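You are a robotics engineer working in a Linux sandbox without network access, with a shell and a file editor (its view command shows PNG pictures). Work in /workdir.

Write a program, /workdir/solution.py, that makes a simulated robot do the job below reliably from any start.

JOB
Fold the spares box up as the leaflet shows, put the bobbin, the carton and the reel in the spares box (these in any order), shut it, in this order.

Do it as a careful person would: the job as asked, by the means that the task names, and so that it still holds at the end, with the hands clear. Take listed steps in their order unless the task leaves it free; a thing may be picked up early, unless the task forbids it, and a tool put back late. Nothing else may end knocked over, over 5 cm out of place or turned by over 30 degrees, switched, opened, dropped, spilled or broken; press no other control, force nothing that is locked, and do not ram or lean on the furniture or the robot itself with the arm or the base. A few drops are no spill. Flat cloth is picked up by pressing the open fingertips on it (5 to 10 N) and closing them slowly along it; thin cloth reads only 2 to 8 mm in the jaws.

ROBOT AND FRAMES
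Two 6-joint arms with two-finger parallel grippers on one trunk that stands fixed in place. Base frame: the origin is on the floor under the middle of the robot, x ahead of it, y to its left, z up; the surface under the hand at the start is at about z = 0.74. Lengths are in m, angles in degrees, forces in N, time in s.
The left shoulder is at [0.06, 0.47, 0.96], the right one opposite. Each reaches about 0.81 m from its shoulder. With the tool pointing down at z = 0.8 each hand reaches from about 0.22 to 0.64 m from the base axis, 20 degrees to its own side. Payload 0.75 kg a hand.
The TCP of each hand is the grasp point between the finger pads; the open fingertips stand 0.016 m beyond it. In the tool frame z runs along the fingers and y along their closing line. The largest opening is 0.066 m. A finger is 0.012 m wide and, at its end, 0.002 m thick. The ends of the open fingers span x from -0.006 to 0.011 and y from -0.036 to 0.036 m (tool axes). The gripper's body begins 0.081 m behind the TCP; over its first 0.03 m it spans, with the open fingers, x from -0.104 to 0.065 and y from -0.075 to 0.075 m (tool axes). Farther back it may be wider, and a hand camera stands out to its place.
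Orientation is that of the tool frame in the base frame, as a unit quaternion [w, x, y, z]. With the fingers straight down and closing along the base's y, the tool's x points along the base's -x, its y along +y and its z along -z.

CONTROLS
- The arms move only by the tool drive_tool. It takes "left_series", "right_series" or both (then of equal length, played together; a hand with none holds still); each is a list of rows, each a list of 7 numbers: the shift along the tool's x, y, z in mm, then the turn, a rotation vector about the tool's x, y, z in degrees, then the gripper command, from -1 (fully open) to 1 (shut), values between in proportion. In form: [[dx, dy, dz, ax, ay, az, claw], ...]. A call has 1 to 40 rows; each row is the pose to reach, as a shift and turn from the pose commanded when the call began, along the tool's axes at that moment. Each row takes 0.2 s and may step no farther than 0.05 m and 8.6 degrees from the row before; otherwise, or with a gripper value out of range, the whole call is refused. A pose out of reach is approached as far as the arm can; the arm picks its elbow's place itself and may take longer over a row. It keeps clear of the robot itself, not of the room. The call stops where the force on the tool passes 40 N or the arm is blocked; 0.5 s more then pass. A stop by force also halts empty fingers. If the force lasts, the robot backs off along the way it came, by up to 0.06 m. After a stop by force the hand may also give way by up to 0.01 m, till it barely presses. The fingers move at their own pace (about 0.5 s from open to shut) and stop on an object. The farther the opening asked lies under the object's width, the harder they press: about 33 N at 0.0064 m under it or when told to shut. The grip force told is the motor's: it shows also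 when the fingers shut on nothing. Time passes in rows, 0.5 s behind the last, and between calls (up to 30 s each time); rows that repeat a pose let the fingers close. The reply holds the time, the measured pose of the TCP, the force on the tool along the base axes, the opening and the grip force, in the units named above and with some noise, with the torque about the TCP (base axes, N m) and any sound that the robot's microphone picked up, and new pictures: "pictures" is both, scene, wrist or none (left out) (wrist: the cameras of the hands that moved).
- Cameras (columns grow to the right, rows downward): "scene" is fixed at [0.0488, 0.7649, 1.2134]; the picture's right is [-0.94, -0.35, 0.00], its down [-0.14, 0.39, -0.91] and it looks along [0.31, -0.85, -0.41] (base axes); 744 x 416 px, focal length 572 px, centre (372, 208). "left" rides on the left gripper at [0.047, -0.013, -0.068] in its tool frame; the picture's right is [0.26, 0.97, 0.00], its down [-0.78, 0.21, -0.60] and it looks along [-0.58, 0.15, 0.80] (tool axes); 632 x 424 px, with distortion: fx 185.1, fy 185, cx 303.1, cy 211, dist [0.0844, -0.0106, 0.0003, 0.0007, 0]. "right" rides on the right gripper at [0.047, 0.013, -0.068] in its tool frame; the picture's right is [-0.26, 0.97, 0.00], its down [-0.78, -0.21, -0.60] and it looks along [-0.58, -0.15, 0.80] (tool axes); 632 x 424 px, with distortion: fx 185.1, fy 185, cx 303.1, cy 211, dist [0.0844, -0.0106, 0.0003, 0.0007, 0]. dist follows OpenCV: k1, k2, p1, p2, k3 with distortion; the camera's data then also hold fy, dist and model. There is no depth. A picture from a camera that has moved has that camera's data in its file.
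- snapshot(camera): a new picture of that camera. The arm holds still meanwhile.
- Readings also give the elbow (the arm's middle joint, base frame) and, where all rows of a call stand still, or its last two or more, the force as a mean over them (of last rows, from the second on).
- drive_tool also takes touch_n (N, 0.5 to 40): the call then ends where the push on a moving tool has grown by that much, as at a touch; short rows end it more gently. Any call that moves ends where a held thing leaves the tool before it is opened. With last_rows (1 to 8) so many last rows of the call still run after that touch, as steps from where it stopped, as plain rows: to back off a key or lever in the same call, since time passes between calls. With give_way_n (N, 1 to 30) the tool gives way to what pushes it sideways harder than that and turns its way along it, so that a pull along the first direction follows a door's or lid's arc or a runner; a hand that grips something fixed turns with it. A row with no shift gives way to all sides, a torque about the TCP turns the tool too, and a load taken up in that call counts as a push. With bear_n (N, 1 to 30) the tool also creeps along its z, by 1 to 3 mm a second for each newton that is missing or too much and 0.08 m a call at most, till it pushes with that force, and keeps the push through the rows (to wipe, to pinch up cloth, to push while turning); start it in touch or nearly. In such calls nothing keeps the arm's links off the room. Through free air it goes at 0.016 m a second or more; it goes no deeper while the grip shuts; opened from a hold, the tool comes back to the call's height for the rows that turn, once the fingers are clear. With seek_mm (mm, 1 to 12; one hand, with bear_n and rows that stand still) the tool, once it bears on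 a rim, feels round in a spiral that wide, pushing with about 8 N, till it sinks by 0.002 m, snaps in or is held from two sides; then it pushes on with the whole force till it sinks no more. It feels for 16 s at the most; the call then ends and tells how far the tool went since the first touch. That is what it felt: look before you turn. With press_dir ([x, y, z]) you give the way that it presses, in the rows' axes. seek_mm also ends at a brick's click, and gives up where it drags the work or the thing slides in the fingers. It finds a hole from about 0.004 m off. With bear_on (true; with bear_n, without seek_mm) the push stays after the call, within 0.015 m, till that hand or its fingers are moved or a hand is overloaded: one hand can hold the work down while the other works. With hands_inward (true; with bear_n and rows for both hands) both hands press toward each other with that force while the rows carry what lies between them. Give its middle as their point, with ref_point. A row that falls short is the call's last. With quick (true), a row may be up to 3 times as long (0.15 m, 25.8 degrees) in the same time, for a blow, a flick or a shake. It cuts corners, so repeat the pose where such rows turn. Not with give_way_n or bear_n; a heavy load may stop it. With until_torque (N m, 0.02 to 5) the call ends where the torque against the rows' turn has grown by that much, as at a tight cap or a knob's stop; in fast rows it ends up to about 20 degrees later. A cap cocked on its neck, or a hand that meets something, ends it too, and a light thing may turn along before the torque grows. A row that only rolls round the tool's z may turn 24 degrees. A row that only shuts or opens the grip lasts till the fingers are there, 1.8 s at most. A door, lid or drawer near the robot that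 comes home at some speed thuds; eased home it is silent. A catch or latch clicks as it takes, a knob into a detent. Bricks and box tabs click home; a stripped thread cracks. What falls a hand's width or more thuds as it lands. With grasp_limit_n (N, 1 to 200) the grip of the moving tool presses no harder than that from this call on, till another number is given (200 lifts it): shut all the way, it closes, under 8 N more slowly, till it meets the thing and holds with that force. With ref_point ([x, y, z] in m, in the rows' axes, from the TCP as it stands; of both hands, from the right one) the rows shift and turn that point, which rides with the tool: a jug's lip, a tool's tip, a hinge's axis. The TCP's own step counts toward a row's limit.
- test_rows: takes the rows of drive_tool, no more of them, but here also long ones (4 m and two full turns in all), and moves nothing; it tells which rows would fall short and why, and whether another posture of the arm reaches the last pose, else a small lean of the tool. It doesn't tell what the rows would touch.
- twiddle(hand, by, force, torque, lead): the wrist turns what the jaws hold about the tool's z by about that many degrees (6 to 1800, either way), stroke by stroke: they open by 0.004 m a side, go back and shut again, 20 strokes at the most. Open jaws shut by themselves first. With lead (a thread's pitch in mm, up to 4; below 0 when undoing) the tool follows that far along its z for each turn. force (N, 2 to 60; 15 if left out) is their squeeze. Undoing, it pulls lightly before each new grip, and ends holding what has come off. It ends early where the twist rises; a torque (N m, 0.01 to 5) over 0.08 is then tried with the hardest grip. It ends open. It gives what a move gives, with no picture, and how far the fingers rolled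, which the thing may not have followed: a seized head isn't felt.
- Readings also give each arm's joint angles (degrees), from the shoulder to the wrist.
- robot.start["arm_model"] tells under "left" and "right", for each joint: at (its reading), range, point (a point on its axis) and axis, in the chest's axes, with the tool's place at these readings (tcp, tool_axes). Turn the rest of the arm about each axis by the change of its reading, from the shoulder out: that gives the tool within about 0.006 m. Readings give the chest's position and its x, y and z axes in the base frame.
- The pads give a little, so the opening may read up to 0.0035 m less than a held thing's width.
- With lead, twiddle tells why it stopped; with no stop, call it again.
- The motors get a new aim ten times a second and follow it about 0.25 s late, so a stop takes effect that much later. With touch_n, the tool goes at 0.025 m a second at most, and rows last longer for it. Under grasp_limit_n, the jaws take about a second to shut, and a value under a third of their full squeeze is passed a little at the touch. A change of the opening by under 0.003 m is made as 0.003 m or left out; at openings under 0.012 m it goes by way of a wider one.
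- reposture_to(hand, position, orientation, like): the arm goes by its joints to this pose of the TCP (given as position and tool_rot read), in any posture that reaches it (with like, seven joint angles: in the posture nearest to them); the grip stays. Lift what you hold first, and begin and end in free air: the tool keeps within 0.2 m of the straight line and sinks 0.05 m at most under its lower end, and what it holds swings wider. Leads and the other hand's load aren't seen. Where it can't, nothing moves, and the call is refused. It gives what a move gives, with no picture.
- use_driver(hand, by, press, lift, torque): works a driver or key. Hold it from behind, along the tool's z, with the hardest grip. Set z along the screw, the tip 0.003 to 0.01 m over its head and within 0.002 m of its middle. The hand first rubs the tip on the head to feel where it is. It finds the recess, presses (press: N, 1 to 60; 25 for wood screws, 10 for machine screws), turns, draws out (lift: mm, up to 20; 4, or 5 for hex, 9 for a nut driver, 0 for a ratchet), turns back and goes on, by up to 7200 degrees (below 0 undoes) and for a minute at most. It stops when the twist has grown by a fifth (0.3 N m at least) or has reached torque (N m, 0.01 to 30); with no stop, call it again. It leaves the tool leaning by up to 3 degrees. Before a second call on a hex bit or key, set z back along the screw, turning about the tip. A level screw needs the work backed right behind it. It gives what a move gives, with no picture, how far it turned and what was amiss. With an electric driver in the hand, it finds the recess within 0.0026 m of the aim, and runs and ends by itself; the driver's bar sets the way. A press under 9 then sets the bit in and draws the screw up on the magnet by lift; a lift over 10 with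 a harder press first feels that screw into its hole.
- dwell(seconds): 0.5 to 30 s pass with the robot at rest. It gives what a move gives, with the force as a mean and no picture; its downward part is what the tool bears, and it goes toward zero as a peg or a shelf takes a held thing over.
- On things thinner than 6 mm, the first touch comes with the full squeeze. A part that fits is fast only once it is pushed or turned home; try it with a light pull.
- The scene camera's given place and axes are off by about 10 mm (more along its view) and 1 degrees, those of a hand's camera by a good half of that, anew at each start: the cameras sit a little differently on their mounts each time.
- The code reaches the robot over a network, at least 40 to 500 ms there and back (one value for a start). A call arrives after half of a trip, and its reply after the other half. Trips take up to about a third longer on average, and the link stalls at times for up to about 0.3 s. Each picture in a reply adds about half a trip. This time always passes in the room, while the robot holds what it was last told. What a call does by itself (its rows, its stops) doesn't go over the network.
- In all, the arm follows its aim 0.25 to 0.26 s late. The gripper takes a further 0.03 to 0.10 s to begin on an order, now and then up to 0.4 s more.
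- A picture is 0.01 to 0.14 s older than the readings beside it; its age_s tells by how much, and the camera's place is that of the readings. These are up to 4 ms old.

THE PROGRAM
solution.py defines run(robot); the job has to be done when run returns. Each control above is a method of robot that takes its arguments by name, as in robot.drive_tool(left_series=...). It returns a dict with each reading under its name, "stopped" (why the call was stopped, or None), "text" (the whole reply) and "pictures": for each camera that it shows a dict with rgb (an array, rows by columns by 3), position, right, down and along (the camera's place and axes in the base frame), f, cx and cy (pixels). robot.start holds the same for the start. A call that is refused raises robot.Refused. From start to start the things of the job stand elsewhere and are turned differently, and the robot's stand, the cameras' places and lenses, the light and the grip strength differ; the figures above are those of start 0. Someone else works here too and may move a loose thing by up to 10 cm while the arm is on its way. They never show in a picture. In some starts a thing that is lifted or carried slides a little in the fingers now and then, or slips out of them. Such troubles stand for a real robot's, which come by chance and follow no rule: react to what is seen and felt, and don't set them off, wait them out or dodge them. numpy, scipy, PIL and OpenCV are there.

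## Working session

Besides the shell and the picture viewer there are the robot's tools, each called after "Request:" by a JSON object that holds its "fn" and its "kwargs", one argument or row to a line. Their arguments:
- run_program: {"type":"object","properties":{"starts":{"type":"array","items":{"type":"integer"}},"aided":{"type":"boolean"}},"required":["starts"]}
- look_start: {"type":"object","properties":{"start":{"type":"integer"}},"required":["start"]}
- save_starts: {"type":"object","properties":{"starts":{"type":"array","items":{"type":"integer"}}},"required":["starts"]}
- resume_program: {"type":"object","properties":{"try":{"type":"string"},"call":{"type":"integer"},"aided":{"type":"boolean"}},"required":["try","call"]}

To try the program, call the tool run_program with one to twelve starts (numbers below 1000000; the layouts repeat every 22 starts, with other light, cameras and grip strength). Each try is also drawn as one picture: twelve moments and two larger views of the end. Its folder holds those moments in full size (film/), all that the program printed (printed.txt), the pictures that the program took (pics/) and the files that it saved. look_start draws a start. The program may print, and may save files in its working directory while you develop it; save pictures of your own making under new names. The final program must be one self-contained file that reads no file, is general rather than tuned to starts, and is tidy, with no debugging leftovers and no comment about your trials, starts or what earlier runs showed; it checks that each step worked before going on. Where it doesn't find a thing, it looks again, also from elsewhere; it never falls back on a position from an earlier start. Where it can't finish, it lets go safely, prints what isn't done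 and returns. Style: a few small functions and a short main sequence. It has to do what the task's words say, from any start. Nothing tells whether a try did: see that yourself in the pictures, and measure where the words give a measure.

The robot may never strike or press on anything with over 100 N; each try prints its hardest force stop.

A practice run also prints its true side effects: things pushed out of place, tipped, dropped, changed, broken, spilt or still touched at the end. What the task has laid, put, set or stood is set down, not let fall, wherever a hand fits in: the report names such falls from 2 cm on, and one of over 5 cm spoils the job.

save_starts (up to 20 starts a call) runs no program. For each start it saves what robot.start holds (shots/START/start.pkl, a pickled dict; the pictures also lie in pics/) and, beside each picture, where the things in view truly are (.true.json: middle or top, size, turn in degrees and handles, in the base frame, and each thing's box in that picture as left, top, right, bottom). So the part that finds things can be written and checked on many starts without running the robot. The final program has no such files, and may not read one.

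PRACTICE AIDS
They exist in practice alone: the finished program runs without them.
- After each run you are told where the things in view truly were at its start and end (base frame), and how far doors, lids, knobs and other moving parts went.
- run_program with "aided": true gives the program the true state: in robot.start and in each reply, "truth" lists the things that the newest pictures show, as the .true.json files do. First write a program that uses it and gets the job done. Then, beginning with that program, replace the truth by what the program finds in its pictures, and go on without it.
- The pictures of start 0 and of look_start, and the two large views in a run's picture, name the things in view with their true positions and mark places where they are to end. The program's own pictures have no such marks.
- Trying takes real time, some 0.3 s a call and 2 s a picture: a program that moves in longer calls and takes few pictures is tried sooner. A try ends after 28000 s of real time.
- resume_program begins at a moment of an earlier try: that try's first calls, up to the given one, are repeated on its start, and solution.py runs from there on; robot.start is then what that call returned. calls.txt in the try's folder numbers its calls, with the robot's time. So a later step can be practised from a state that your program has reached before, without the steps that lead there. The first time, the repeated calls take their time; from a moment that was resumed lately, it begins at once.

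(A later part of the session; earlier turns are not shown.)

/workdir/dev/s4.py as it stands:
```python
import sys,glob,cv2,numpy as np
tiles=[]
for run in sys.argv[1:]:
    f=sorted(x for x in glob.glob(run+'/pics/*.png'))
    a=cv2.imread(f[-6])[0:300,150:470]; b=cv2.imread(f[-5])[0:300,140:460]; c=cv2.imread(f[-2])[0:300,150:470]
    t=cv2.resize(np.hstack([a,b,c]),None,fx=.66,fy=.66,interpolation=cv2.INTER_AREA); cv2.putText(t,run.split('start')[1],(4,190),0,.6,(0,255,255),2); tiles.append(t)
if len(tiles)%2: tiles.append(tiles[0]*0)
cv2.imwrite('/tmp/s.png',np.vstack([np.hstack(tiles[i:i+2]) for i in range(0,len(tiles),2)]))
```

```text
truly, at the start (base frame, m): spares box middle [0.36, 0.013, 0.741], turned -89.0 degrees; bobbin middle [0.309, 0.202, 0.749], turned 137.0 degrees; spares box inside top [0.362, 0.013, 0.743], turned -89.0 degrees; carton middle [0.403, 0.21, 0.748], turned 58.0 degrees; reel middle [0.351, -0.172, 0.749], turned -29.0 degrees; spares box right side middle [0.362, -0.087, 0.741], turned to -0.0 degrees (shut 90.0, open 0.0); spares box left back ear middle [0.446, 0.114, 0.741], turned to 0.0 degrees (shut 90.0, open 0.0); spares box left side middle [0.358, 0.112, 0.741], turned to -0.0 degrees (shut 90.0, open 0.0); spares box right front ear middle [0.271, -0.089, 0.741], turned to -0.0 degrees (shut 90.0, open 0.0); spares box right back ear middle [0.451, -0.084, 0.741], turned to 0.0 degrees (shut 90.0, open 0.0); spares box front wall middle [0.271, 0.01, 0.741], turned to -0.0 degrees (shut 90.0, open 0.0); spares box left lid wing middle [0.534, 0.105, 0.741], turned to 0.0 degrees (shut 90.0, open 0.0); spares box wall top middle [0.245, 0.01, 0.741], turned to -0.0 degrees (shut 90.0, open 0.0); spares box back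 wall middle [0.449, 0.015, 0.741], turned to -0.0 degrees (shut 90.0, open 0.0); spares box inner wall middle [0.219, 0.009, 0.741], turned to 0.0 degrees (shut 90.0, open 0.0); spares box left front ear middle [0.266, 0.109, 0.741], turned to -0.0 degrees (shut 90.0, open 0.0)
truly, at the end (base frame, m): spares box inside top [0.369, 0.029, 0.743], turned -89.0 degrees; spares box left side middle [0.366, 0.106, 0.764], turned to 90.0 degrees (shut 90.0, open 0.0); spares box left lid wing middle [0.371, 0.099, 0.768], turned to 99.9 degrees (shut 90.0, open 0.0); spares box right lid wing middle [0.374, -0.039, 0.768], turned to 100.5 degrees (shut 90.0, open 0.0); spares box right side middle [0.369, -0.047, 0.764], turned to 89.8 degrees (shut 90.0, open 0.0); spares box lid middle [0.375, 0.03, 0.785], turned to 93.9 degrees (shut 90.0, open 0.0); spares box wall top middle [0.304, 0.028, 0.787], turned to 86.6 degrees (shut 90.0, open 0.0); spares box back wall middle [0.435, 0.031, 0.764], turned to 87.4 degrees (shut 90.0, open 0.0); spares box lid flap middle [0.312, 0.028, 0.765], turned to 85.7 degrees (shut 90.0, open 0.0); spares box inner wall middle [0.308, 0.028, 0.765], turned to 92.5 degrees (shut 90.0, open 0.0); spares box front wall middle [0.301, 0.028, 0.764], turned to 89.3 degrees (shut 90.0, open 0.0); box leaflet middle [0.726, 0.064, 0.873], turned -90.0 degrees
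truly, parts that move: spares box right side turns from 90 (shut) to 0 (open) degrees: -0 at the start, -0 to 135.5 on the way, 89.8 at the end; spares box left back ear turns from 90 (shut) to 0 (open) degrees: 0 at the start, -2.5 to 153.8 on the way, 90.4 at the end; spares box left side turns from 90 (shut) to 0 (open) degrees: -0 at the start, -0 to 135.6 on the way, 90 at the end; spares box right front ear turns from 90 (shut) to 0 (open) degrees: -0 at the start, -2.2 to 154.9 on the way, 89.6 at the end; spares box right back ear turns from 90 (shut) to 0 (open) degrees: 0 at the start, -2.2 to 155.3 on the way, 90.3 at the end; spares box front wall turns from 90 (shut) to 0 (open) degrees: -0 at the start, -0 to 90.7 on the way, 89.3 at the end; spares box left lid wing turns from 90 (shut) to 0 (open) degrees: 0 at the start, 0 to 172 on the way, 99.9 at the end; spares box wall top turns from 90 (shut) to 0 (open) degrees: -0 at the start, -0 to 97.9 on the way, 86.6 at the end
The box is folded, filled and shut.

start 1015: the program ran to its end; ended at 724 s after 354 calls; force stops 0; side effects: none; picture: runs/071_start1015/film.png
truly, at the start (base frame, m): spares box middle [0.345, 0.043, 0.741], turned -108.0 degrees; bobbin middle [0.458, 0.176, 0.749], turned -7.0 degrees; spares box inside top [0.346, 0.043, 0.743], turned -108.0 degrees; carton middle [0.584, 0.186, 0.748], turned 76.0 degrees; reel middle [0.403, -0.158, 0.749], turned -66.0 degrees; spares box right side middle [0.315, -0.051, 0.741], turned to -0.0 degrees (shut 90.0, open 0.0); spares box right back ear middle [0.399, -0.078, 0.741], turned to 0.0 degrees (shut 90.0, open 0.0); spares box right front ear middle [0.227, -0.023, 0.741], turned to -0.0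 degrees (shut 90.0, open 0.0); spares box back wall middle [0.43, 0.016, 0.741], turned to -0.0 degrees (shut 90.0, open 0.0); spares box left front ear middle [0.287, 0.165, 0.741], turned to -0.0 degrees (shut 90.0, open 0.0); spares box right lid wing middle [0.485, -0.095, 0.741], turned to 0.0 degrees (shut 90.0, open 0.0); spares box left side middle [0.375, 0.138, 0.741], turned to -0.0 degrees (shut 90.0, open 0.0); spares box front wall middle [0.26, 0.07, 0.741], turned to -0.0 degrees (shut 90.0, open 0.0); spares box lid middle [0.51, -0.009, 0.741], turned to -0.0 degrees (shut 90.0, open 0.0); spares box wall top middle [0.235, 0.078, 0.741], turned to -0.0 degrees (shut 90.0, open 0.0); spares box inner wall middle [0.211, 0.086, 0.741], turned to 0.0 degrees (shut 90.0, open 0.0)
truly, at the end (base frame, m): spares box middle [0.36, 0.027, 0.741], turned -88.0 degrees; spares box inside top [0.361, 0.027, 0.743], turned -88.0 degrees; spares box left lid wing middle [0.362, 0.096, 0.77], turned to 100.0 degrees (shut 90.0, open 0.0); spares box left side middle [0.357, 0.103, 0.764], turned to 89.5 degrees (shut 90.0, open 0.0); spares box right lid wing middle [0.367, -0.042, 0.77], turned to 100.1 degrees (shut 90.0, open 0.0); spares box right side middle [0.362, -0.05, 0.764], turned to 89.9 degrees (shut 90.0, open 0.0); spares box lid middle [0.367, 0.027, 0.786], turned to 93.1 degrees (shut 90.0, open 0.0); spares box wall top middle [0.296, 0.024, 0.787], turned to 83.8 degrees (shut 90.0, open 0.0); spares box back wall middle [0.427, 0.029, 0.764], turned to 87.3 degrees (shut 90.0, open 0.0); spares box lid flap middle [0.304, 0.025, 0.768], turned to 84.9 degrees (shut 90.0, open 0.0); spares box inner wall middle [0.3, 0.025, 0.765],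 turned to 96.7 degrees (shut 90.0, open 0.0); spares box front wall middle [0.293, 0.024, 0.764], turned to 89.5 degrees (shut 90.0, open 0.0); box leaflet middle [0.729, 0.02, 0.873], turned -90.0 degrees
truly, parts that move: spares box right side turns from 90 (shut) to 0 (open) degrees: -0 at the start, -0 to 138 on the way, 89.9 at the end; spares box right back ear turns from 90 (shut) to 0 (open) degrees: 0 at the start, -7.3 to 154 on the way, 89.4 at the end; spares box right front ear turns from 90 (shut) to 0 (open) degrees: -0 at the start, -7.3 to 154.7 on the way, 89.6 at the end; spares box back wall turns from 90 (shut) to 0 (open) degrees: -0 at the start, -3.7 to 90.7 on the way, 87.3 at the end; spares box left front ear turns from 90 (shut) to 0 (open) degrees: -0 at the start, -3 to 152.8 on the way, 89.6 at the end; spares box right lid wing turns from 90 (shut) to 0 (open) degrees: 0 at the start, 0 to 172 on the way, 100.1 at the end; spares box left side turns from 90 (shut) to 0 (open) degrees: -0 at the start, -0 to 135.9 on the way, 89.5 at the end; spares box front wall turns from 90 (shut) to 0 (open) degrees: -0 at the start, -0 to 90.6 on the way, 89.5 at the end
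The box is folded, filled and shut.

start 1016: the program ran to its end; ended at 723 s after 351 calls; force stops 0; side effects: none; picture: runs/071_start1016/film.png
truly, at the start (base frame, m): spares box middle [0.265, -0.068, 0.741], turned -94.0 degrees; bobbin middle [0.509, 0.07, 0.749], turned -84.0 degrees; spares box inside top [0.267, -0.068, 0.743], turned -94.0 degrees; carton middle [0.423, 0.13, 0.748], turned 151.0 degrees; reel middle [0.365, -0.248, 0.749], turned -153.0 degrees; spares box left back ear middle [0.36, 0.025, 0.741], turned to 0.0 degrees (shut 90.0, open 0.0); spares box left side middle [0.272, 0.031, 0.741], turned to -0.0 degrees (shut 90.0, open 0.0); spares box left lid wing middle [0.447, 0.01, 0.741], turned to 0.0 degrees (shut 90.0, open 0.0); spares box left front ear middle [0.18, 0.037, 0.741], turned to -0.0 degrees (shut 90.0, open 0.0); spares box back wall middle [0.355, -0.074, 0.741], turned to -0.0 degrees (shut 90.0, open 0.0); spares box lid middle [0.438, -0.079, 0.741], turned to -0.0 degrees (shut 90.0, open 0.0); spares box front wall middle [0.176, -0.062, 0.741], turned to -0.0 degrees (shut 90.0, open 0.0); spares box right lid wing middle [0.436, -0.168, 0.741], turned to 0.0 degrees (shut 90.0, open 0.0); spares box right back ear middle [0.348, -0.172, 0.741], turned to 0.0 degrees (shut 90.0, open 0.0); spares box lid flap middle [0.518, -0.084, 0.741], turned to 0.0 degrees (shut 90.0, open 0.0); spares box right side middle [0.259, -0.167, 0.741], turned to -0.0 degrees (shut 90.0, open 0.0)
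truly, at the end (base frame, m): spares box middle [0.356, -0.037, 0.741], turned -95.0 degrees; spares box inside top [0.357, -0.037, 0.743], turned -95.0 degrees; spares box left lid wing middle [0.367, 0.031, 0.769], turned to 99.6 degrees (shut 90.0, open 0.0); spares box right lid wing middle [0.353, -0.106, 0.77], turned to 100.7 degrees (shut 90.0, open 0.0); spares box left side middle [0.363, 0.039, 0.764], turned to 90.1 degrees (shut 90.0, open 0.0); spares box right side middle [0.348, -0.113, 0.764], turned to 89.8 degrees (shut 90.0, open 0.0); spares box lid middle [0.363, -0.038, 0.786], turned to 93.1 degrees (shut 90.0, open 0.0); spares box wall top middle [0.292, -0.031, 0.787], turned to 85.0 degrees (shut 90.0, open 0.0); spares box back wall middle [0.423, -0.044, 0.764], turned to 87.3 degrees (shut 90.0, open 0.0); spares box lid flap middle [0.301, -0.032, 0.768], turned to 86.4 degrees (shut 90.0, open 0.0); spares box inner wall middle [0.296, -0.032, 0.765], turned to 94.1 degrees (shut 90.0, open 0.0); spares box front wall middle [0.289, -0.031, 0.764], turned to 89.4 degrees (shut 90.0, open 0.0); box leaflet middle [0.724, -0.143, 0.873], turned -92.0 degrees
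truly, parts that move: spares box left back ear turns from 90 (shut) to 0 (open) degrees: 0 at the start, -6.7 to 152.5 on the way, 89.4 at the end; spares box left side turns from 90 (shut) to 0 (open) degrees: -0 at the start, -0 to 137.7 on the way, 90.1 at the end; spares box left lid wing turns from 90 (shut) to 0 (open) degrees: 0 at the start, 0 to 172 on the way, 99.6 at the end; spares box left front ear turns from 90 (shut) to 0 (open) degrees: -0 at the start, -6.7 to 153.2 on the way, 89.6 at the end; spares box back wall turns from 90 (shut) to 0 (open) degrees: -0 at the start, -1 to 90.7 on the way, 87.3 at the end; spares box lid turns from 90 (shut) to 0 (open) degrees: -0 at the start, -0.3 to 93.1 on the way, 93.1 at the end; spares box front wall turns from 90 (shut) to 0 (open) degrees: -0 at the start, -0 to 90.7 on the way, 89.4 at the end; spares box right lid wing turns from 90 (shut) to 0 (open) degrees: 0 at the start, 0 to 172 on the way, 100.7 at the end
The box is folded, filled and shut.

start 1017: the program ran to its end; ended at 713 s after 343 calls; force stops 0; side effects: none; picture: runs/071_start1017/film.png
truly, at the start (base frame, m): spares box middle [0.301, 0.076, 0.741], turned -110.0 degrees; bobbin middle [0.317, 0.292, 0.749], turned -86.0 degrees; spares box inside top [0.302, 0.075, 0.743], turned -110.0 degrees; carton middle [0.511, 0.257, 0.748], turned -52.0 degrees; reel middle [0.408, -0.142, 0.749], turned -59.0 degrees; spares box right side middle [0.267, -0.017, 0.741], turned to -0.0 degrees (shut 90.0, open 0.0); spares box right back ear middle [0.351, -0.047, 0.741], turned to 0.0 degrees (shut 90.0, open 0.0); spares box right front ear middle [0.181, 0.014, 0.741], turned to -0.0 degrees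 (shut 90.0, open 0.0); spares box back wall middle [0.385, 0.046, 0.741], turned to -0.0 degrees (shut 90.0, open 0.0); spares box right lid wing middle [0.437, -0.067, 0.741], turned to 0.0 degrees (shut 90.0, open 0.0); spares box front wall middle [0.217, 0.106, 0.741], turned to -0.0 degrees (shut 90.0, open 0.0); spares box lid middle [0.464, 0.018, 0.741], turned to -0.0 degrees (shut 90.0, open 0.0); spares box wall top middle [0.192, 0.115, 0.741], turned to -0.0 degrees (shut 90.0, open 0.0); spares box inner wall middle [0.168, 0.123, 0.741], turned to 0.0 degrees (shut 90.0, open 0.0); spares box left side middle [0.334, 0.169, 0.741], turned to -0.0 degrees (shut 90.0, open 0.0); spares box left back ear middle [0.418, 0.139, 0.741], turned to 0.0 degrees (shut 90.0, open 0.0)
truly, at the end (base frame, m): spares box inside top [0.371, 0.029, 0.743], turned -86.0 degrees; spares box left lid wing middle [0.369, 0.098, 0.769], turned to 100.2 degrees (shut 90.0, open 0.0); spares box left side middle [0.364, 0.105, 0.764], turned to 89.7 degrees (shut 90.0, open 0.0); spares box right lid wing middle [0.379, -0.039, 0.769], turned to 100.1 degrees (shut 90.0, open 0.0); spares box right side middle [0.375, -0.047, 0.764], turned to 90.4 degrees (shut 90.0, open 0.0); spares box lid middle [0.377, 0.03, 0.786], turned to 93.1 degrees (shut 90.0, open 0.0); spares box wall top middle [0.306, 0.024, 0.787], turned to 86.7 degrees (shut 90.0, open 0.0); spares box back wall middle [0.437, 0.034, 0.764], turned to 87.3 degrees (shut 90.0, open 0.0); spares box lid flap middle [0.315, 0.025, 0.767], turned to 86.4 degrees (shut 90.0, open 0.0); spares box inner wall middle [0.31, 0.025, 0.765], turned to 92.3 degrees (shut 90.0, open 0.0); spares box front wall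 middle [0.303, 0.024, 0.764], turned to 89.3 degrees (shut 90.0, open 0.0); box leaflet middle [0.728, 0.053, 0.873], turned -87.0 degrees
truly, parts that move: spares box right side turns from 90 (shut) to 0 (open) degrees: -0 at the start, -0 to 138.5 on the way, 90.4 at the end; spares box right back ear turns from 90 (shut) to 0 (open) degrees: 0 at the start, -8.4 to 153.5 on the way, 89.7 at the end; spares box right front ear turns from 90 (shut) to 0 (open) degrees: -0 at the start, -8.4 to 154.6 on the way, 89.6 at the end; spares box back wall turns from 90 (shut) to 0 (open) degrees: -0 at the start, -1.5 to 90.7 on the way, 87.3 at the end; spares box right lid wing turns from 90 (shut) to 0 (open) degrees: 0 at the start, 0 to 172 on the way, 100.1 at the end; spares box front wall turns from 90 (shut) to 0 (open) degrees: -0 at the start, -0 to 90.6 on the way, 89.3 at the end; spares box lid turns from 90 (shut) to 0 (open) degrees: -0 at the start, -0.4 to 93.1 on the way, 93.1 at the end; spares box wall top turns from 90 (shut) to 0 (open) degrees: -0 at the start, -0 to 98.1 on the way, 86.7 at the end
The box is folded, filled and shut.

start 1018: the program ran to its end; ended at 633 s after 337 calls; force stops 0; side effects: none; picture: runs/071_start1018/film.png
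truly, at the start (base frame, m): spares box middle [0.28, -0.004, 0.741], turned -79.0 degrees; bobbin middle [0.313, 0.243, 0.749], turned 45.0 degrees; spares box inside top [0.282, -0.004, 0.743], turned -79.0 degrees; carton middle [0.493, 0.234, 0.748], turned -25.0 degrees; reel middle [0.505, -0.159, 0.749], turned -49.0 degrees; spares box right side middle [0.299, -0.101, 0.741], turned to -0.0 degrees (shut 90.0, open 0.0); spares box right back ear middle [0.386, -0.084, 0.741], turned to 0.0 degrees (shut 90.0, open 0.0); spares box back wall middle [0.367, 0.013, 0.741], turned to -0.0 degrees (shut 90.0, open 0.0); spares box right lid wing middle [0.47, -0.057, 0.741], turned to 0.0 degrees (shut 90.0, open 0.0); spares box right front ear middle [0.209, -0.119, 0.741], turned to -0.0 degrees (shut 90.0, open 0.0); spares box lid middle [0.45, 0.03, 0.741], turned to -0.0 degrees (shut 90.0, open 0.0); spares box front wall middle [0.192, -0.021, 0.741], turned to -0.0 degrees (shut 90.0, open 0.0); spares box wall top middle [0.167, -0.026, 0.741], turned to -0.0 degrees (shut 90.0, open 0.0); spares box left side middle [0.261, 0.093, 0.741], turned to -0.0 degrees (shut 90.0, open 0.0); spares box left back ear middle [0.348, 0.11, 0.741], turned to 0.0 degrees (shut 90.0, open 0.0); spares box inner wall middle [0.142, -0.031, 0.741], turned to -0.0 degrees (shut 90.0, open 0.0)
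truly, at the end (base frame, m): spares box middle [0.357, 0.028, 0.741], turned -86.0 degrees; spares box left lid wing middle [0.356, 0.098, 0.771], turned to 98.6 degrees (shut 90.0, open 0.0); spares box right lid wing middle [0.367, -0.041, 0.771], turned to 99.8 degrees (shut 90.0, open 0.0); spares box left side middle [0.351, 0.105, 0.764], turned to 89.4 degrees (shut 90.0, open 0.0); spares box right side middle [0.363, -0.048, 0.764], turned to 90.3 degrees (shut 90.0, open 0.0); spares box lid middle [0.364, 0.029, 0.787], turned to 92.0 degrees (shut 90.0, open 0.0); spares box wall top middle [0.294, 0.023, 0.787], turned to 87.2 degrees (shut 90.0, open 0.0); spares box back wall middle [0.425, 0.033, 0.764], turned to 87.2 degrees (shut 90.0, open 0.0); spares box lid flap middle [0.302, 0.024, 0.77], turned to 87.4 degrees (shut 90.0, open 0.0); spares box inner wall middle [0.298, 0.023, 0.765], turned to 91.9 degrees (shut 90.0, open 0.0); spares box front wall middle [0.29, 0.023, 0.764], turned to 89.3 degrees (shut 90.0, open 0.0); box leaflet middle [0.731, 0.023, 0.873], turned -91.0 degrees
truly, parts that move: spares box right side turns from 90 (shut) to 0 (open) degrees: -0 at the start, -0 to 136.8 on the way, 90.3 at the end; spares box right back ear turns from 90 (shut) to 0 (open) degrees: 0 at the start, -4.9 to 154.1 on the way, 89.4 at the end; spares box back wall turns from 90 (shut) to 0 (open) degrees: -0 at the start, -2.3 to 90.7 on the way, 87.2 at the end; spares box right lid wing turns from 90 (shut) to 0 (open) degrees: 0 at the start, 0 to 172 on the way, 99.8 at the end; spares box right front ear turns from 90 (shut) to 0 (open) degrees: -0 at the start, -4.9 to 154.8 on the way, 89.6 at the end; spares box lid turns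 from 90 (shut) to 0 (open) degrees: -0 at the start, -0.4 to 92 on the way, 92 at the end; spares box front wall turns from 90 (shut) to 0 (open) degrees: -0 at the start, -0 to 90.7 on the way, 89.3 at the end; spares box wall top turns from 90 (shut) to 0 (open) degrees: -0 at the start, -0 to 98.1 on the way, 87.2 at the end
The box is folded, filled and shut.

start 1019: the program ran to its end; ended at 653 s after 341 calls; force stops 0; side effects: none; picture: runs/071_start1019/film.png
truly, at the start (base frame, m): spares box middle [0.332, 0.046, 0.741], turned -121.0 degrees; bobbin middle [0.398, 0.233, 0.749], turned -34.0 degrees; spares box inside top [0.333, 0.045, 0.743], turned -121.0 degrees; carton middle [0.569, 0.236, 0.748], turned 54.0 degrees; reel middle [0.337, -0.208, 0.749], turned -116.0 degrees; spares box left side middle [0.383, 0.131, 0.741], turned to -0.0 degrees (shut 90.0, open 0.0); spares box left front ear middle [0.304, 0.178, 0.741], turned to -0.0 degrees (shut 90.0, open 0.0); spares box right side middle [0.281, -0.039, 0.741], turned to -0.0 degrees (shut 90.0, open 0.0); spares box left back ear middle [0.459, 0.085, 0.741], turned to 0.0 degrees (shut 90.0, open 0.0); spares box right back ear middle [0.357, -0.085, 0.741], turned to 0.0 degrees (shut 90.0, open 0.0); spares box right front ear middle [0.202, 0.008, 0.741], turned to -0.0 degrees (shut 90.0, open 0.0); spares box back wall middle [0.409, 0.0, 0.741], turned to -0.0 degrees (shut 90.0, open 0.0); spares box front wall middle [0.255, 0.092, 0.741], turned to -0.0 degrees (shut 90.0, open 0.0); spares box right lid wing middle [0.437, -0.121, 0.741], turned to 0.0 degrees (shut 90.0, open 0.0); spares box wall top middle [0.233, 0.105, 0.741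], turned to -0.0 degrees (shut 90.0, open 0.0); spares box left lid wing middle [0.529, 0.031, 0.741], turned to 0.0 degrees (shut 90.0, open 0.0)
truly, at the end (base frame, m): spares box middle [0.365, 0.032, 0.741], turned -88.0 degrees; spares box inside top [0.366, 0.032, 0.743], turned -88.0 degrees; spares box left lid wing middle [0.367, 0.101, 0.77], turned to 97.8 degrees (shut 90.0, open 0.0); spares box left side middle [0.362, 0.108, 0.764], turned to 89.5 degrees (shut 90.0, open 0.0); spares box right lid wing middle [0.372, -0.037, 0.77], turned to 99.7 degrees (shut 90.0, open 0.0); spares box right side middle [0.368, -0.045, 0.764], turned to 90.1 degrees (shut 90.0, open 0.0); spares box lid middle [0.372, 0.032, 0.786], turned to 93.0 degrees (shut 90.0, open 0.0); spares box wall top middle [0.301, 0.029, 0.787], turned to 85.7 degrees (shut 90.0, open 0.0); spares box lid flap middle [0.309, 0.03, 0.768], turned to 86.5 degrees (shut 90.0, open 0.0); spares box back wall middle [0.432, 0.034, 0.764], turned to 87.3 degrees (shut 90.0, open 0.0); spares box inner wall middle [0.305, 0.029, 0.765], turned to 93.4 degrees (shut 90.0, open 0.0); spares box front wall middle [0.298, 0.029, 0.764], turned to 89.4 degrees (shut 90.0, open 0.0); box leaflet middle [0.724, -0.004, 0.873], turned -90.0 degrees
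truly, parts that move: spares box left side turns from 90 (shut) to 0 (open) degrees: -0 at the start, -0.1 to 135.2 on the way, 89.5 at the end; spares box left front ear turns from 90 (shut) to 0 (open) degrees: -0 at the start, -1.8 to 152.1 on the way, 89.6 at the end; spares box right side turns from 90 (shut) to 0 (open) degrees: -0 at the start, -0 to 138.8 on the way, 90.1 at the end; spares box left back ear turns from 90 (shut) to 0 (open) degrees: 0 at the start, -1.7 to 154 on the way, 89.4 at the end; spares box right back ear turns from 90 (shut) to 0 (open) degrees: 0 at the start, -9 to 153.1 on the way, 89.4 at the end; spares box right front ear turns from 90 (shut) to 0 (open) degrees: -0 at the start, -9 to 153.8 on the way, 89.6 at the end; spares box back wall turns from 90 (shut) to 0 (open) degrees: -0 at the start, -1.3 to 90.6 on the way, 87.3 at the end; spares box front wall turns from 90 (shut) to 0 (open) degrees: -0 at the start, -0 to 90.7 on the way, 89.4 at the end
The box is folded, filled and shut.

start 1020: the program ran to its end; ended at 817 s after 397 calls; force stops 0; side effects: none; picture: runs/071_start1020/film.png
truly, at the start (base frame, m): spares box middle [0.314, -0.032, 0.741], turned -78.0 degrees; bobbin middle [0.306, 0.18, 0.749], turned 163.0 degrees; spares box inside top [0.315, -0.032, 0.743], turned -78.0 degrees; carton middle [0.441, 0.169, 0.748], turned 125.0 degrees; reel middle [0.357, -0.287, 0.749], turned -64.0 degrees; spares box left back ear middle [0.379, 0.084, 0.741], turned to 0.0 degrees (shut 90.0, open 0.0); spares box right side middle [0.335, -0.129, 0.741], turned to -0.0 degrees (shut 90.0, open 0.0); spares box left side middle [0.292, 0.065, 0.741], turned to -0.0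 degrees (shut 90.0, open 0.0); spares box right front ear middle [0.245, -0.148, 0.741], turned to -0.0 degrees (shut 90.0, open 0.0); spares box right back ear middle [0.421, -0.11, 0.741], turned to 0.0 degrees (shut 90.0, open 0.0); spares box left lid wing middle [0.467, 0.092, 0.741], turned to 0.0 degrees (shut 90.0, open 0.0); spares box front wall middle [0.226, -0.051, 0.741], turned to -0.0 degrees (shut 90.0, open 0.0); spares box back wall middle [0.401, -0.013, 0.741], turned to -0.0 degrees (shut 90.0, open 0.0); spares box left front ear middle [0.203, 0.045, 0.741], turned to -0.0 degrees (shut 90.0, open 0.0); spares box wall top middle [0.201, -0.056, 0.741], turned to -0.0 degrees (shut 90.0, open 0.0); spares box inner wall middle [0.176, -0.062, 0.741], turned to 0.0 degrees (shut 90.0, open 0.0)
truly, at the end (base frame, m): spares box middle [0.359, 0.017, 0.741], turned -90.0 degrees; spares box left lid wing middle [0.364, 0.086, 0.771], turned to 100.1 degrees (shut 90.0, open 0.0); spares box left side middle [0.36, 0.093, 0.764], turned to 90.3 degrees (shut 90.0, open 0.0); spares box right lid wing middle [0.363, -0.052, 0.771], turned to 100.2 degrees (shut 90.0, open 0.0); spares box right side middle [0.359, -0.059, 0.764], turned to 90.4 degrees (shut 90.0, open 0.0); spares box lid middle [0.366, 0.017, 0.787], turned to 92.2 degrees (shut 90.0, open 0.0); spares box wall top middle [0.296, 0.017, 0.787], turned to 86.0 degrees (shut 90.0, open 0.0); spares box lid flap middle [0.304, 0.017, 0.77], turned to 87.2 degrees (shut 90.0, open 0.0); spares box back wall middle [0.427, 0.017, 0.764], turned to 87.2 degrees (shut 90.0, open 0.0); spares box inner wall middle [0.3, 0.017, 0.765], turned to 93.0 degrees (shut 90.0, open 0.0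); spares box front wall middle [0.292, 0.017, 0.764], turned to 89.4 degrees (shut 90.0, open 0.0); box leaflet middle [0.726, -0.065, 0.873], turned -87.0 degrees
truly, parts that move: spares box left back ear turns from 90 (shut) to 0 (open) degrees: 0 at the start, -4.4 to 154.1 on the way, 89.8 at the end; spares box right side turns from 90 (shut) to 0 (open) degrees: -0 at the start, -0 to 136.2 on the way, 90.4 at the end; spares box left side turns from 90 (shut) to 0 (open) degrees: -0 at the start, -0.1 to 136.6 on the way, 90.3 at the end; spares box right front ear turns from 90 (shut) to 0 (open) degrees: -0 at the start, -3.6 to 154 on the way, 89.6 at the end; spares box right back ear turns from 90 (shut) to 0 (open) degrees: 0 at the start, -3.6 to 153.8 on the way, 89.8 at the end; spares box left lid wing turns from 90 (shut) to 0 (open) degrees: 0 at the start, 0 to 172 on the way, 100.1 at the end; spares box front wall turns from 90 (shut) to 0 (open) degrees: -0 at the start, -0 to 90.7 on the way, 89.4 at the end; spares box back wall turns from 90 (shut) to 0 (open) degrees: -0 at the start, -0.9 to 90.7 on the way, 87.2 at the end
The box is folded, filled and shut.

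start 1021: the program ran to its end; ended at 658 s after 361 calls; force stops 0; side effects: none; picture: runs/071_start1021/film.png
truly, at the start (base frame, m): spares box middle [0.32, -0.061, 0.741], turned -105.0 degrees; bobbin middle [0.414, 0.096, 0.749], turned -72.0 degrees; spares box inside top [0.322, -0.062, 0.743], turned -105.0 degrees; carton middle [0.553, 0.052, 0.748], turned -173.0 degrees; reel middle [0.284, -0.242, 0.749], turned 171.0 degrees; spares box left front ear middle [0.257, 0.058, 0.741], turned to -0.0 degrees (shut 90.0, open 0.0); spares box left side middle [0.346, 0.034, 0.741], turned to -0.0 degrees (shut 90.0, open 0.0); spares box right back ear middle [0.38, -0.18, 0.741], turned to 0.0 degrees (shut 90.0, open 0.0); spares box right side middle [0.294, -0.157, 0.741], turned to -0.0 degrees (shut 90.0, open 0.0); spares box front wall middle [0.234, -0.038, 0.741], turned to -0.0 degrees (shut 90.0, open 0.0); spares box wall top middle [0.209, -0.031, 0.741], turned to -0.0 degrees (shut 90.0, open 0.0); spares box inner wall middle [0.184, -0.025, 0.741], turned to 0.0 degrees (shut 90.0, open 0.0); spares box right lid wing middle [0.467, -0.193, 0.741], turned to 0.0 degrees (shut 90.0, open 0.0); spares box left back ear middle [0.432, 0.011, 0.741], turned to 0.0 degrees (shut 90.0, open 0.0); spares box back wall middle [0.406, -0.085, 0.741], turned to -0.0 degrees (shut 90.0, open 0.0); spares box right front ear middle [0.206, -0.133, 0.741], turned to -0.0 degrees (shut 90.0, open 0.0)
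truly, at the end (base frame, m): spares box middle [0.356, -0.038, 0.741], turned -93.0 degrees; spares box left lid wing middle [0.364, 0.031, 0.771], turned to 99.7 degrees (shut 90.0, open 0.0); spares box right lid wing middle [0.356, -0.107, 0.771], turned to 99.7 degrees (shut 90.0, open 0.0); spares box left side middle [0.36, 0.039, 0.764], turned to 89.7 degrees (shut 90.0, open 0.0); spares box right side middle [0.351, -0.114, 0.764], turned to 89.8 degrees (shut 90.0, open 0.0); spares box lid middle [0.363, -0.038, 0.787], turned to 92.2 degrees (shut 90.0, open 0.0); spares box wall top middle [0.292, -0.034, 0.787], turned to 84.8 degrees (shut 90.0, open 0.0); spares box back wall middle [0.423, -0.042, 0.764], turned to 87.2 degrees (shut 90.0, open 0.0); spares box lid flap middle [0.3, -0.035, 0.77], turned to 87.2 degrees (shut 90.0, open 0.0); spares box inner wall middle [0.296, -0.034, 0.765], turned to 94.2 degrees (shut 90.0, open 0.0); spares box front wall middle [0.289, -0.034, 0.764], turned to 89.4 degrees (shut 90.0, open 0.0); box leaflet middle [0.726, -0.089, 0.873], turned -86.0 degrees
truly, parts that move: spares box left front ear turns from 90 (shut) to 0 (open) degrees: -0 at the start, -2 to 153.8 on the way, 89.6 at the end; spares box left side turns from 90 (shut) to 0 (open) degrees: -0 at the start, -0 to 135.3 on the way, 89.7 at the end; spares box right back ear turns from 90 (shut) to 0 (open) degrees: 0 at the start, -7.8 to 150.9 on the way, 89.4 at the end; spares box right side turns from 90 (shut) to 0 (open) degrees: -0 at the start, -0 to 138.2 on the way, 89.8 at the end; spares box front wall turns from 90 (shut) to 0 (open) degrees: -0 at the start, -0 to 90.7 on the way, 89.4 at the end; spares box wall top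 turns from 90 (shut) to 0 (open) degrees: -0 at the start, -0 to 85.7 on the way, 84.8 at the end; spares box inner wall turns from 90 (shut) to 0 (open) degrees: 0 at the start, 0 to 95 on the way, 94.2 at the end; spares box right lid wing turns from 90 (shut) to 0 (open) degrees: 0 at the start, 0 to 172 on the way, 99.7 at the end
The box is folded, filled and shut.
```

```bash
cd /workdir; python3 dev/s4.py runs/071_start10*; cat runs/071_start1013/printed.txt; ls runs/071_start1013/pics | tail -40; tail -75 runs/071_start1013/calls.txt | cut -c1-200
```

```text
Went wrong: pack reel: the reel is not in the fingers
The box is folded, filled and shut.
315_left.json
315_left.png
316_right.json
316_right.png
325_left.json
325_left.png
326_right.json
326_right.png
330_left.json
330_left.png
341_left.json
341_left.png
342_right.json
342_right.png
347_left.json
347_left.png
357_left.json
357_left.png
358_right.json
358_right.png
363_right.json
363_right.png
369_left.json
369_left.png
370_right.json
370_right.png
374_right.json
374_right.png
385_left.json
385_left.png
386_right.json
386_right.png
388_left.json
388_left.png
389_right.json
389_right.png
411_left.json
411_left.png
412_right.json
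412_right.png
291 643.4 s drive_tool
292 647.7 s drive_tool
293 649.1 s drive_tool
294 650.2 s drive_tool
295 651.5 s drive_tool
296 653.7 s drive_tool
297 660.0 s drive_tool
298 660.4 s snapshot
299 661.0 s snapshot
300 668.8 s drive_tool
301 674.9 s drive_tool
302 676.8 s drive_tool
303 677.2 s snapshot
304 679.0 s drive_tool
305 682.1 s drive_tool
306 683.4 s drive_tool
307 688.6 s drive_tool
308 690.1 s drive_tool
309 691.2 s drive_tool
310 692.5 s drive_tool
311 694.6 s drive_tool
312 700.9 s drive_tool
313 701.3 s snapshot
314 701.9 s snapshot
315 709.1 s drive_tool
316 713.3 s drive_tool
317 715.2 s drive_tool
318 715.6 s snapshot
319 717.4 s drive_tool
320 721.0 s drive_tool
321 723.0 s drive_tool
322 724.1 s drive_tool
323 728.6 s drive_tool
324 729.0 s snapshot
325 729.6 s snapshot
326 737.0 s drive_tool
327 740.0 s drive_tool
328 741.9 s drive_tool
329 742.4 s snapshot
330 744.2 s drive_tool
331 747.3 s drive_tool
332 748.6 s drive_tool
333 753.1 s drive_tool
334 754.5 s drive_tool
335 755.6 s drive_tool
336 756.9 s drive_tool
337 759.0 s drive_tool
338 762.5 s drive_tool
339 762.9 s snapshot
340 763.5 s snapshot
341 767.3 s drive_tool
342 767.7 s snapshot
343 768.3 s snapshot
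344 770.4 s drive_tool
345 772.3 s drive_tool
346 775.2 s drive_tool
347 776.7 s drive_tool
348 778.4 s drive_tool
349 780.1 s drive_tool
350 782.0 s drive_tool
351 783.3 s drive_tool
352 784.5 s drive_tool
353 786.0 s drive_tool
354 787.7 s drive_tool
355 789.2 s drive_tool
356 793.7 s drive_tool
357 795.1 s drive_tool
358 797.6 s drive_tool
359 799.7 s drive_tool
360 805.6 s dwell
361 807.8 s drive_tool
362 813.7 s dwell
363 817.3 s drive_tool
364 817.7 s snapshot
365 818.3 s snapshot
```

View /tmp/s.png

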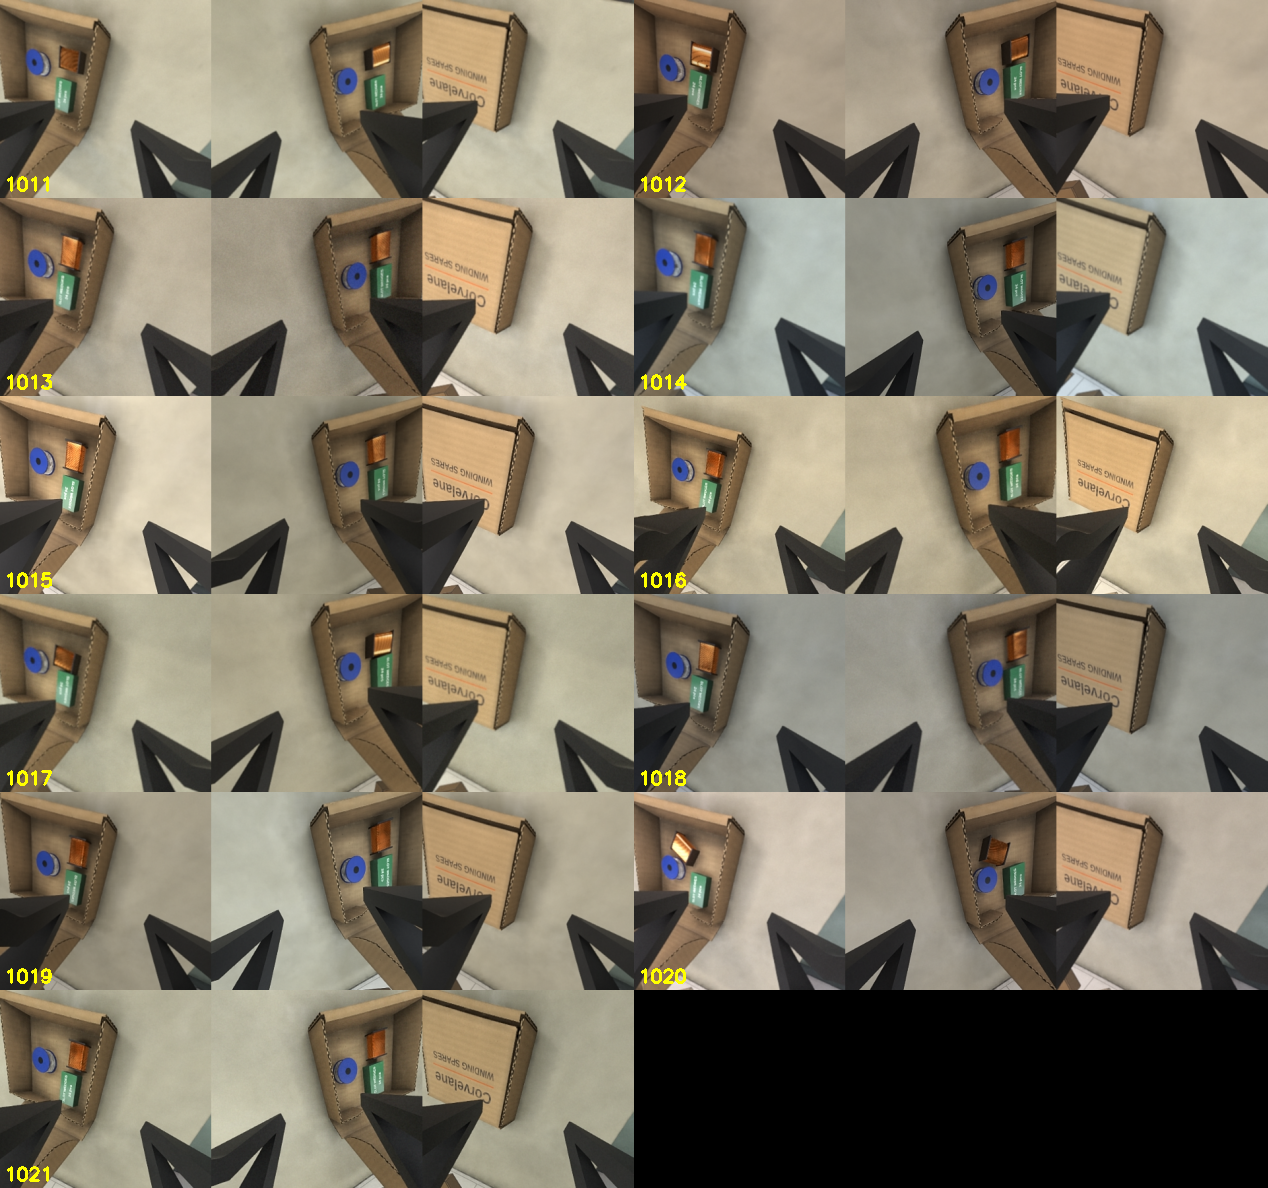

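```bash
cd /workdir; python3 - <<'P'
import cv2,numpy as np
r='runs/071_start1013/pics/'
f=['357_left','358_right','363_right','369_left','370_right','374_right']
im=[cv2.imread(r+x+'.png') for x in f]
for i,x in zip(im,f): cv2.putText(i,x,(5,20),0,.7,(0,255,255),2)
cv2.imwrite('/tmp/a.png',np.vstack([np.hstack(im[:3]),np.hstack(im[3:])]))
P
sed -n 1,200p src/i_*.py
```

```text
# ---- Picking and placing

SLOTS = {"carton": (27, 26), "bobbin": (-27, 26), "reel": (0, -35)}
LOOKOUTS = ((40, 200, 170, 10, 0), (130, 170, 170, 20, 28), (-30, 130, 170, 25, -15),
            (20, 280, 170, -10, 10), (170, 150, 190, 35, 30))


def hand_points(gap):
    """Points all over the fingers, their rail, both cameras and the motor, in the tool's frame."""
    fingers = [(x * (6 + 0.35 * d), y * (gap / 2 + back * (2 + 0.36 * d)), 16 - d)
               for d in range(0, 81, 8) for x in (-1, 0, 1) for y in (-1, 1) for back in (0, 1)]
    bodies = (((-30, 38), (-72, 72), (-101, -69)), ((40, 66), (-23, 23), (-99, -71)),
              ((-110, -45), (-21, 21), (-150, -97)), ((-27, 27), (-27, 27), (-180, -100)))
    grids = [list(itertools.product(*(np.linspace(a, b, (b - a) // 18 + 2) for a, b in body))) for body in bodies]
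    return np.vstack([fingers, *grids])


def obstacles(rig, name):
    """The box's panels, the other items, the robot's trunk and the room that the leaflet may take up."""
    frames, far = rig.box.frames(), max(600, rig.items[name][0][0] + 40)
    spare = 9 * (rig.box.angles.get("back wall", 0) > 15)
    blocks = [Block(PANELS[key].points, *frames[key][::-1], spare * key.endswith(("lid", "flap", "wing")))
              for key in HINGES]
    blocks += [Block(item_points(key), *rig.items[key]) for key in rig.items if key != name]
    return blocks + [Block([(-300, -600, 0), (TRUNK, 600, 102)], Z * BENCH, np.eye(3)),
                     Block([(0, -600, -100), (300, 600, 400)], (far, 0, BENCH), turn(Y * 25))]


def item_cloud(name, place, axes):
    return item_points(name) @ axes.T + place


def margin_in_box(rig, cloud):
    """How far an item lies within the part of the floor that the wings and the flap leave free."""
    u, v, _ = rig.box.local(cloud).T
    return min(u.min() + 56, 70 - u.max(), 67 - np.abs(v).max())


def places_in_box(rig, name, _side):
    """Poses for an item in the box, each with its merit and the room that it should have."""
    along, across = (-33, *range(-27, 46, 9)), (-44, -35, -26, -13, 0, 13, 20, 26, 32, 40)
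    for u, v, yaw in itertools.product(along, across, range(0, 360, 30)):
        pose = rig.box.world((u, v, 3)), rig.box.axes @ turn(Z * yaw)
        if margin_in_box(rig, item_cloud(name, *pose)) > 8:
            yield -0.6 * np.hypot(*np.subtract((u, v), SLOTS[name])) - 6 * abs(sin(yaw)) * (name == "carton"), 10, pose


def places_aside(rig, name, side):
    """Poses for an item on the bench beside the box's lane, each with its merit and the room that it should have."""
    for x, out, yaw in itertools.product(range(280, 521, 24), (180, 195, 215, 250), range(0, 360, 30)):
        pose = np.array([x, rig.lane + side * out, BENCH]), turn(Z * yaw)
        apart = np.abs(item_cloud(name, *pose)[:, 1] - rig.lane).min()
        depth = rig.depth[tuple(np.int32((pose[0] - MAP[0, 0])[:2] / CELL))]
        if apart > 160 and depth > 30:
            yield 0.1 * min(apart, 190) + 0.25 * min(depth, 64) - 0.03 * abs(x - 400) - 0.01 * out - 3 * (x < 370), 46, pose


def holding(place, axes, grasp, gap, back=0, press=0):
    """The waypoint for the hand at an item, or drawn back from it; grasp has the tool's axes in the item's frame."""
    R = axes @ grasp
    return place + Z * (4 + 6 * abs(R[2, 0])) - R[:, 2] * (16 + back), R, gap, Z * -press


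def way_in(rig, side, start, grasp):
    """The open hand's way from the side of the box to where it looks at an item."""
    high, low = (holding(*start, grasp, WIDE, back) for back in (110, 55))
    u, v, _ = rig.box.local(high[0])
    return [(high[0] + rig.box.axes[:, 1] * side * max(170 - side * v, 0) * (u > 20), *high[1:]), high, low]


def routes(rig, side, start, goal):
    """An item's ways to above its goal: low over the bench as far as can be, or at the height of the walls."""
    def over(pose, z):
        return np.r_[pose[0][:2], BENCH + z], pose[1]

    out = np.clip(side * rig.box.local(start[0])[1], 150, 200)
    wide, close = ((rig.box.world((0, side * v, 0)), goal[1]) for v in (out, 135))
    return ([over(start, 32), over(goal, 32)],
            [over(start, 32), over(wide, 32), over(close, 32), over(close, 61), over(goal, 61)],
            [over(start, 61), over(goal, 61)])


class Transfer:
    """A grasp on an item, a goal and a route, all within one arm's reach and clear of everything else."""

    def __init__(self, rig, name, side, choices):
        self.rig, self.name, self.side, self.arm = rig, name, side, rig.arms[side]
        self.blocks, self.start = obstacles(rig, name), rig.items[name]
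        self.hands = {width: hand_points(min(width + 12, WIDE)) for width in (*SIZES[name][:2], WIDE)}
        grasps = best(self.grasps(), 24)
        for spots in self.spots(choices):
            plans = [(merit + more, grasp, width, goal) for merit, grasp, width in grasps
                     for more, goal in self.goals(spots, grasp, width)]
            for _, self.grasp, width, self.goal in best(plans, 200):
                for self.way, route in enumerate(routes(rig, side, self.start, self.goal)):
                    if self.passable(route, width):
                        return
        raise Trouble(f"there is no clear way for the {name}")

    def room(self, cloud):
        return min(block.distance(cloud).min() for block in self.blocks)

    def clearance(self, points, poses):
        """How near points of the hand come to an obstacle at some poses; nothing where a pose is too far."""
        if any(self.arm.stretch(*pose) > 572 for pose in poses):
            return 0
        return self.room(np.vstack([points @ R.T + p for p, R, *_ in poses]))

    def grasps(self):
        """Grasps across the item or along it. One a little askew turns the item to the jaws as they shut."""
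        for yaw, skew, tilt in itertools.product((0, 90, 180, 270), (0, -25, 25), range(-36, 37, 12)):
            grasp, width = turn(Z * (yaw + skew)) @ lean(self.side, 0, tilt), SIZES[self.name][yaw % 180 == 0]
            cost = 0.06 * abs(tilt) + 0.3 * max(width - 30, 0) + abs(skew) * (self.name != "reel") * width / 110
            room = self.clearance(self.hands[WIDE], [holding(*self.start, grasp, WIDE, back) for back in (0, 40, 80, 110)])
            if room > 0.5:
                with contextlib.suppress(Trouble):
                    joints = self.arm.posture(*holding(*self.start, grasp, WIDE, 55)[:2])
                    yield min(room, 14) + min(room, 7) - cost - 0.01 * abs(joints[5]), grasp, width

    def spots(self, choices):
        """Free places for the item, a hundred at a time and the best first."""
        for places in choices:
            spots = best((merit + 0.5 * min(room, ample), pose)
                         for merit, ample, pose in places(self.rig, self.name, self.side)
                         if (room := self.room(item_cloud(self.name, *pose))) > 0.35 * ample)
            yield from (spots[first:first + 100] for first in range(0, len(spots), 100))

    def goals(self, spots, grasp, width):
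        for merit, (place, axes) in spots:
            swing = abs(turn_of(self.start[1].T @ axes)[2])
            if swing >= 150:
                continue
            room = self.clearance(self.hands[width], [holding(place + Z * z, axes, grasp, 0) for z in (0, 45, 95)])
            if room > 1.5:
                yield merit + 1.5 * min(room, 10) - 0.015 * swing, (place, axes)

    def passable(self, route, width):
        """Whether the arm can follow a route smoothly, with the hand and the item clear all the way."""
        path = way_in(self.rig, self.side, self.start, self.grasp)
        path += [holding(*pose, self.grasp, 0) for pose in (self.start, *route, self.goal)]
        try:
            legs = [[self.arm.posture(*path[0][:2])]]
            for p, R, *_ in path[1:]:
                legs.append(self.arm.line(legs[-1][-1], p, R))
        except Trouble:
            return False
        joints = np.vstack(legs)
        if np.abs(np.diff(joints, axis=0)).max() > 16 or np.abs(joints[:, 4]).min() < 12 or np.abs(joints).max() > 155:
            return False
        p, R, *_ = holding(np.zeros(3), np.eye(3), self.grasp, 0)
        loaded = np.vstack([self.hands[width], (item_points(self.name) - p) @ R])
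        stages = (self.hands[WIDE], legs[:4], 0.5), (self.hands[width], legs[4:5], 1.5), (loaded, legs[5:], 1.5)
        return all(self.clearance(points, [self.arm.forward(each) for each in np.vstack(part)]) > least
                   for points, part, least in stages)


def best(options, count=None):
    return sorted(options, key=lambda option: -option[0])[:count]


def locate(rig, name):
    """Looks round the bench until the item is seen. Gives points of it."""
    for u, v, z, inward, ahead in LOOKOUTS:
        if name not in rig.items:
            rig.fly({s: rig.at((u, s * v, z), lean(s, inward, ahead), WIDE) for s in NAME}, height=140, hold=1)
            note_items(rig, rig.views())
    if name not in rig.items:
        raise Trouble(f"the {name} is not to be seen")
    return item_cloud(name, *rig.items[name])


def approach(rig, name, choices):
    """Brings an open hand over an item, and plans anew until the item is seen to lie where it was taken to be."""
    for _ in range(4):
        side = LEFT if locate(rig, name)[:, 1].mean() > rig.lane else RIGHT
        plan = Transfer(rig, name, side, choices)
        place, axes = rig.items.pop(name)
        path = way_in(rig, side, (place, axes), plan.grasp)
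        rig.fly({side: path[0], -side: rig.at((0, -side * 220, 130), lean(-side, 25, -10), WIDE)}, height=110)
        rig.move({side: path[1:]}, hold=1)
        seen = find_item(rig.views([side]), name, rig.depth)
        if seen:
            half = 90 if name == "carton" else 45
            twist = (turn_of(axes.T @ seen[1])[2] + half) % (2 * half) - half
            rig.items[name] = seen[0], axes @ turn(Z * twist)
            if np.linalg.norm(seen[0] - place) < 12 and abs(twist) < 15:
                return plan
        rig.move({side: path[1::-1]})
    raise Trouble(f"the {name} is seen at a new place each time")


def transfer(rig, name, *choices):
    """Picks an item up and sets it down at the first kind of place that it can be taken to."""
    plan = approach(rig, name, choices)
    side, arm, grasp, start, (place, axes) = plan.side, plan.arm, plan.grasp, rig.items.pop(name), plan.goal
    rig.settle({side: holding(*start, grasp, WIDE, 28)})
    rig.move({side: [holding(*start, grasp, gap) for gap in (WIDE, 0)]}, pace=12, hold=1)
    rig.unsettled.add(name)
    route = [holding(*pose, grasp, 0) for pose in routes(rig, side, start, plan.goal)[plan.way]]
    near, down = holding(place + Z * 10, axes, grasp, 0), holding(place - Z, axes, grasp, 0, press=3)
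```

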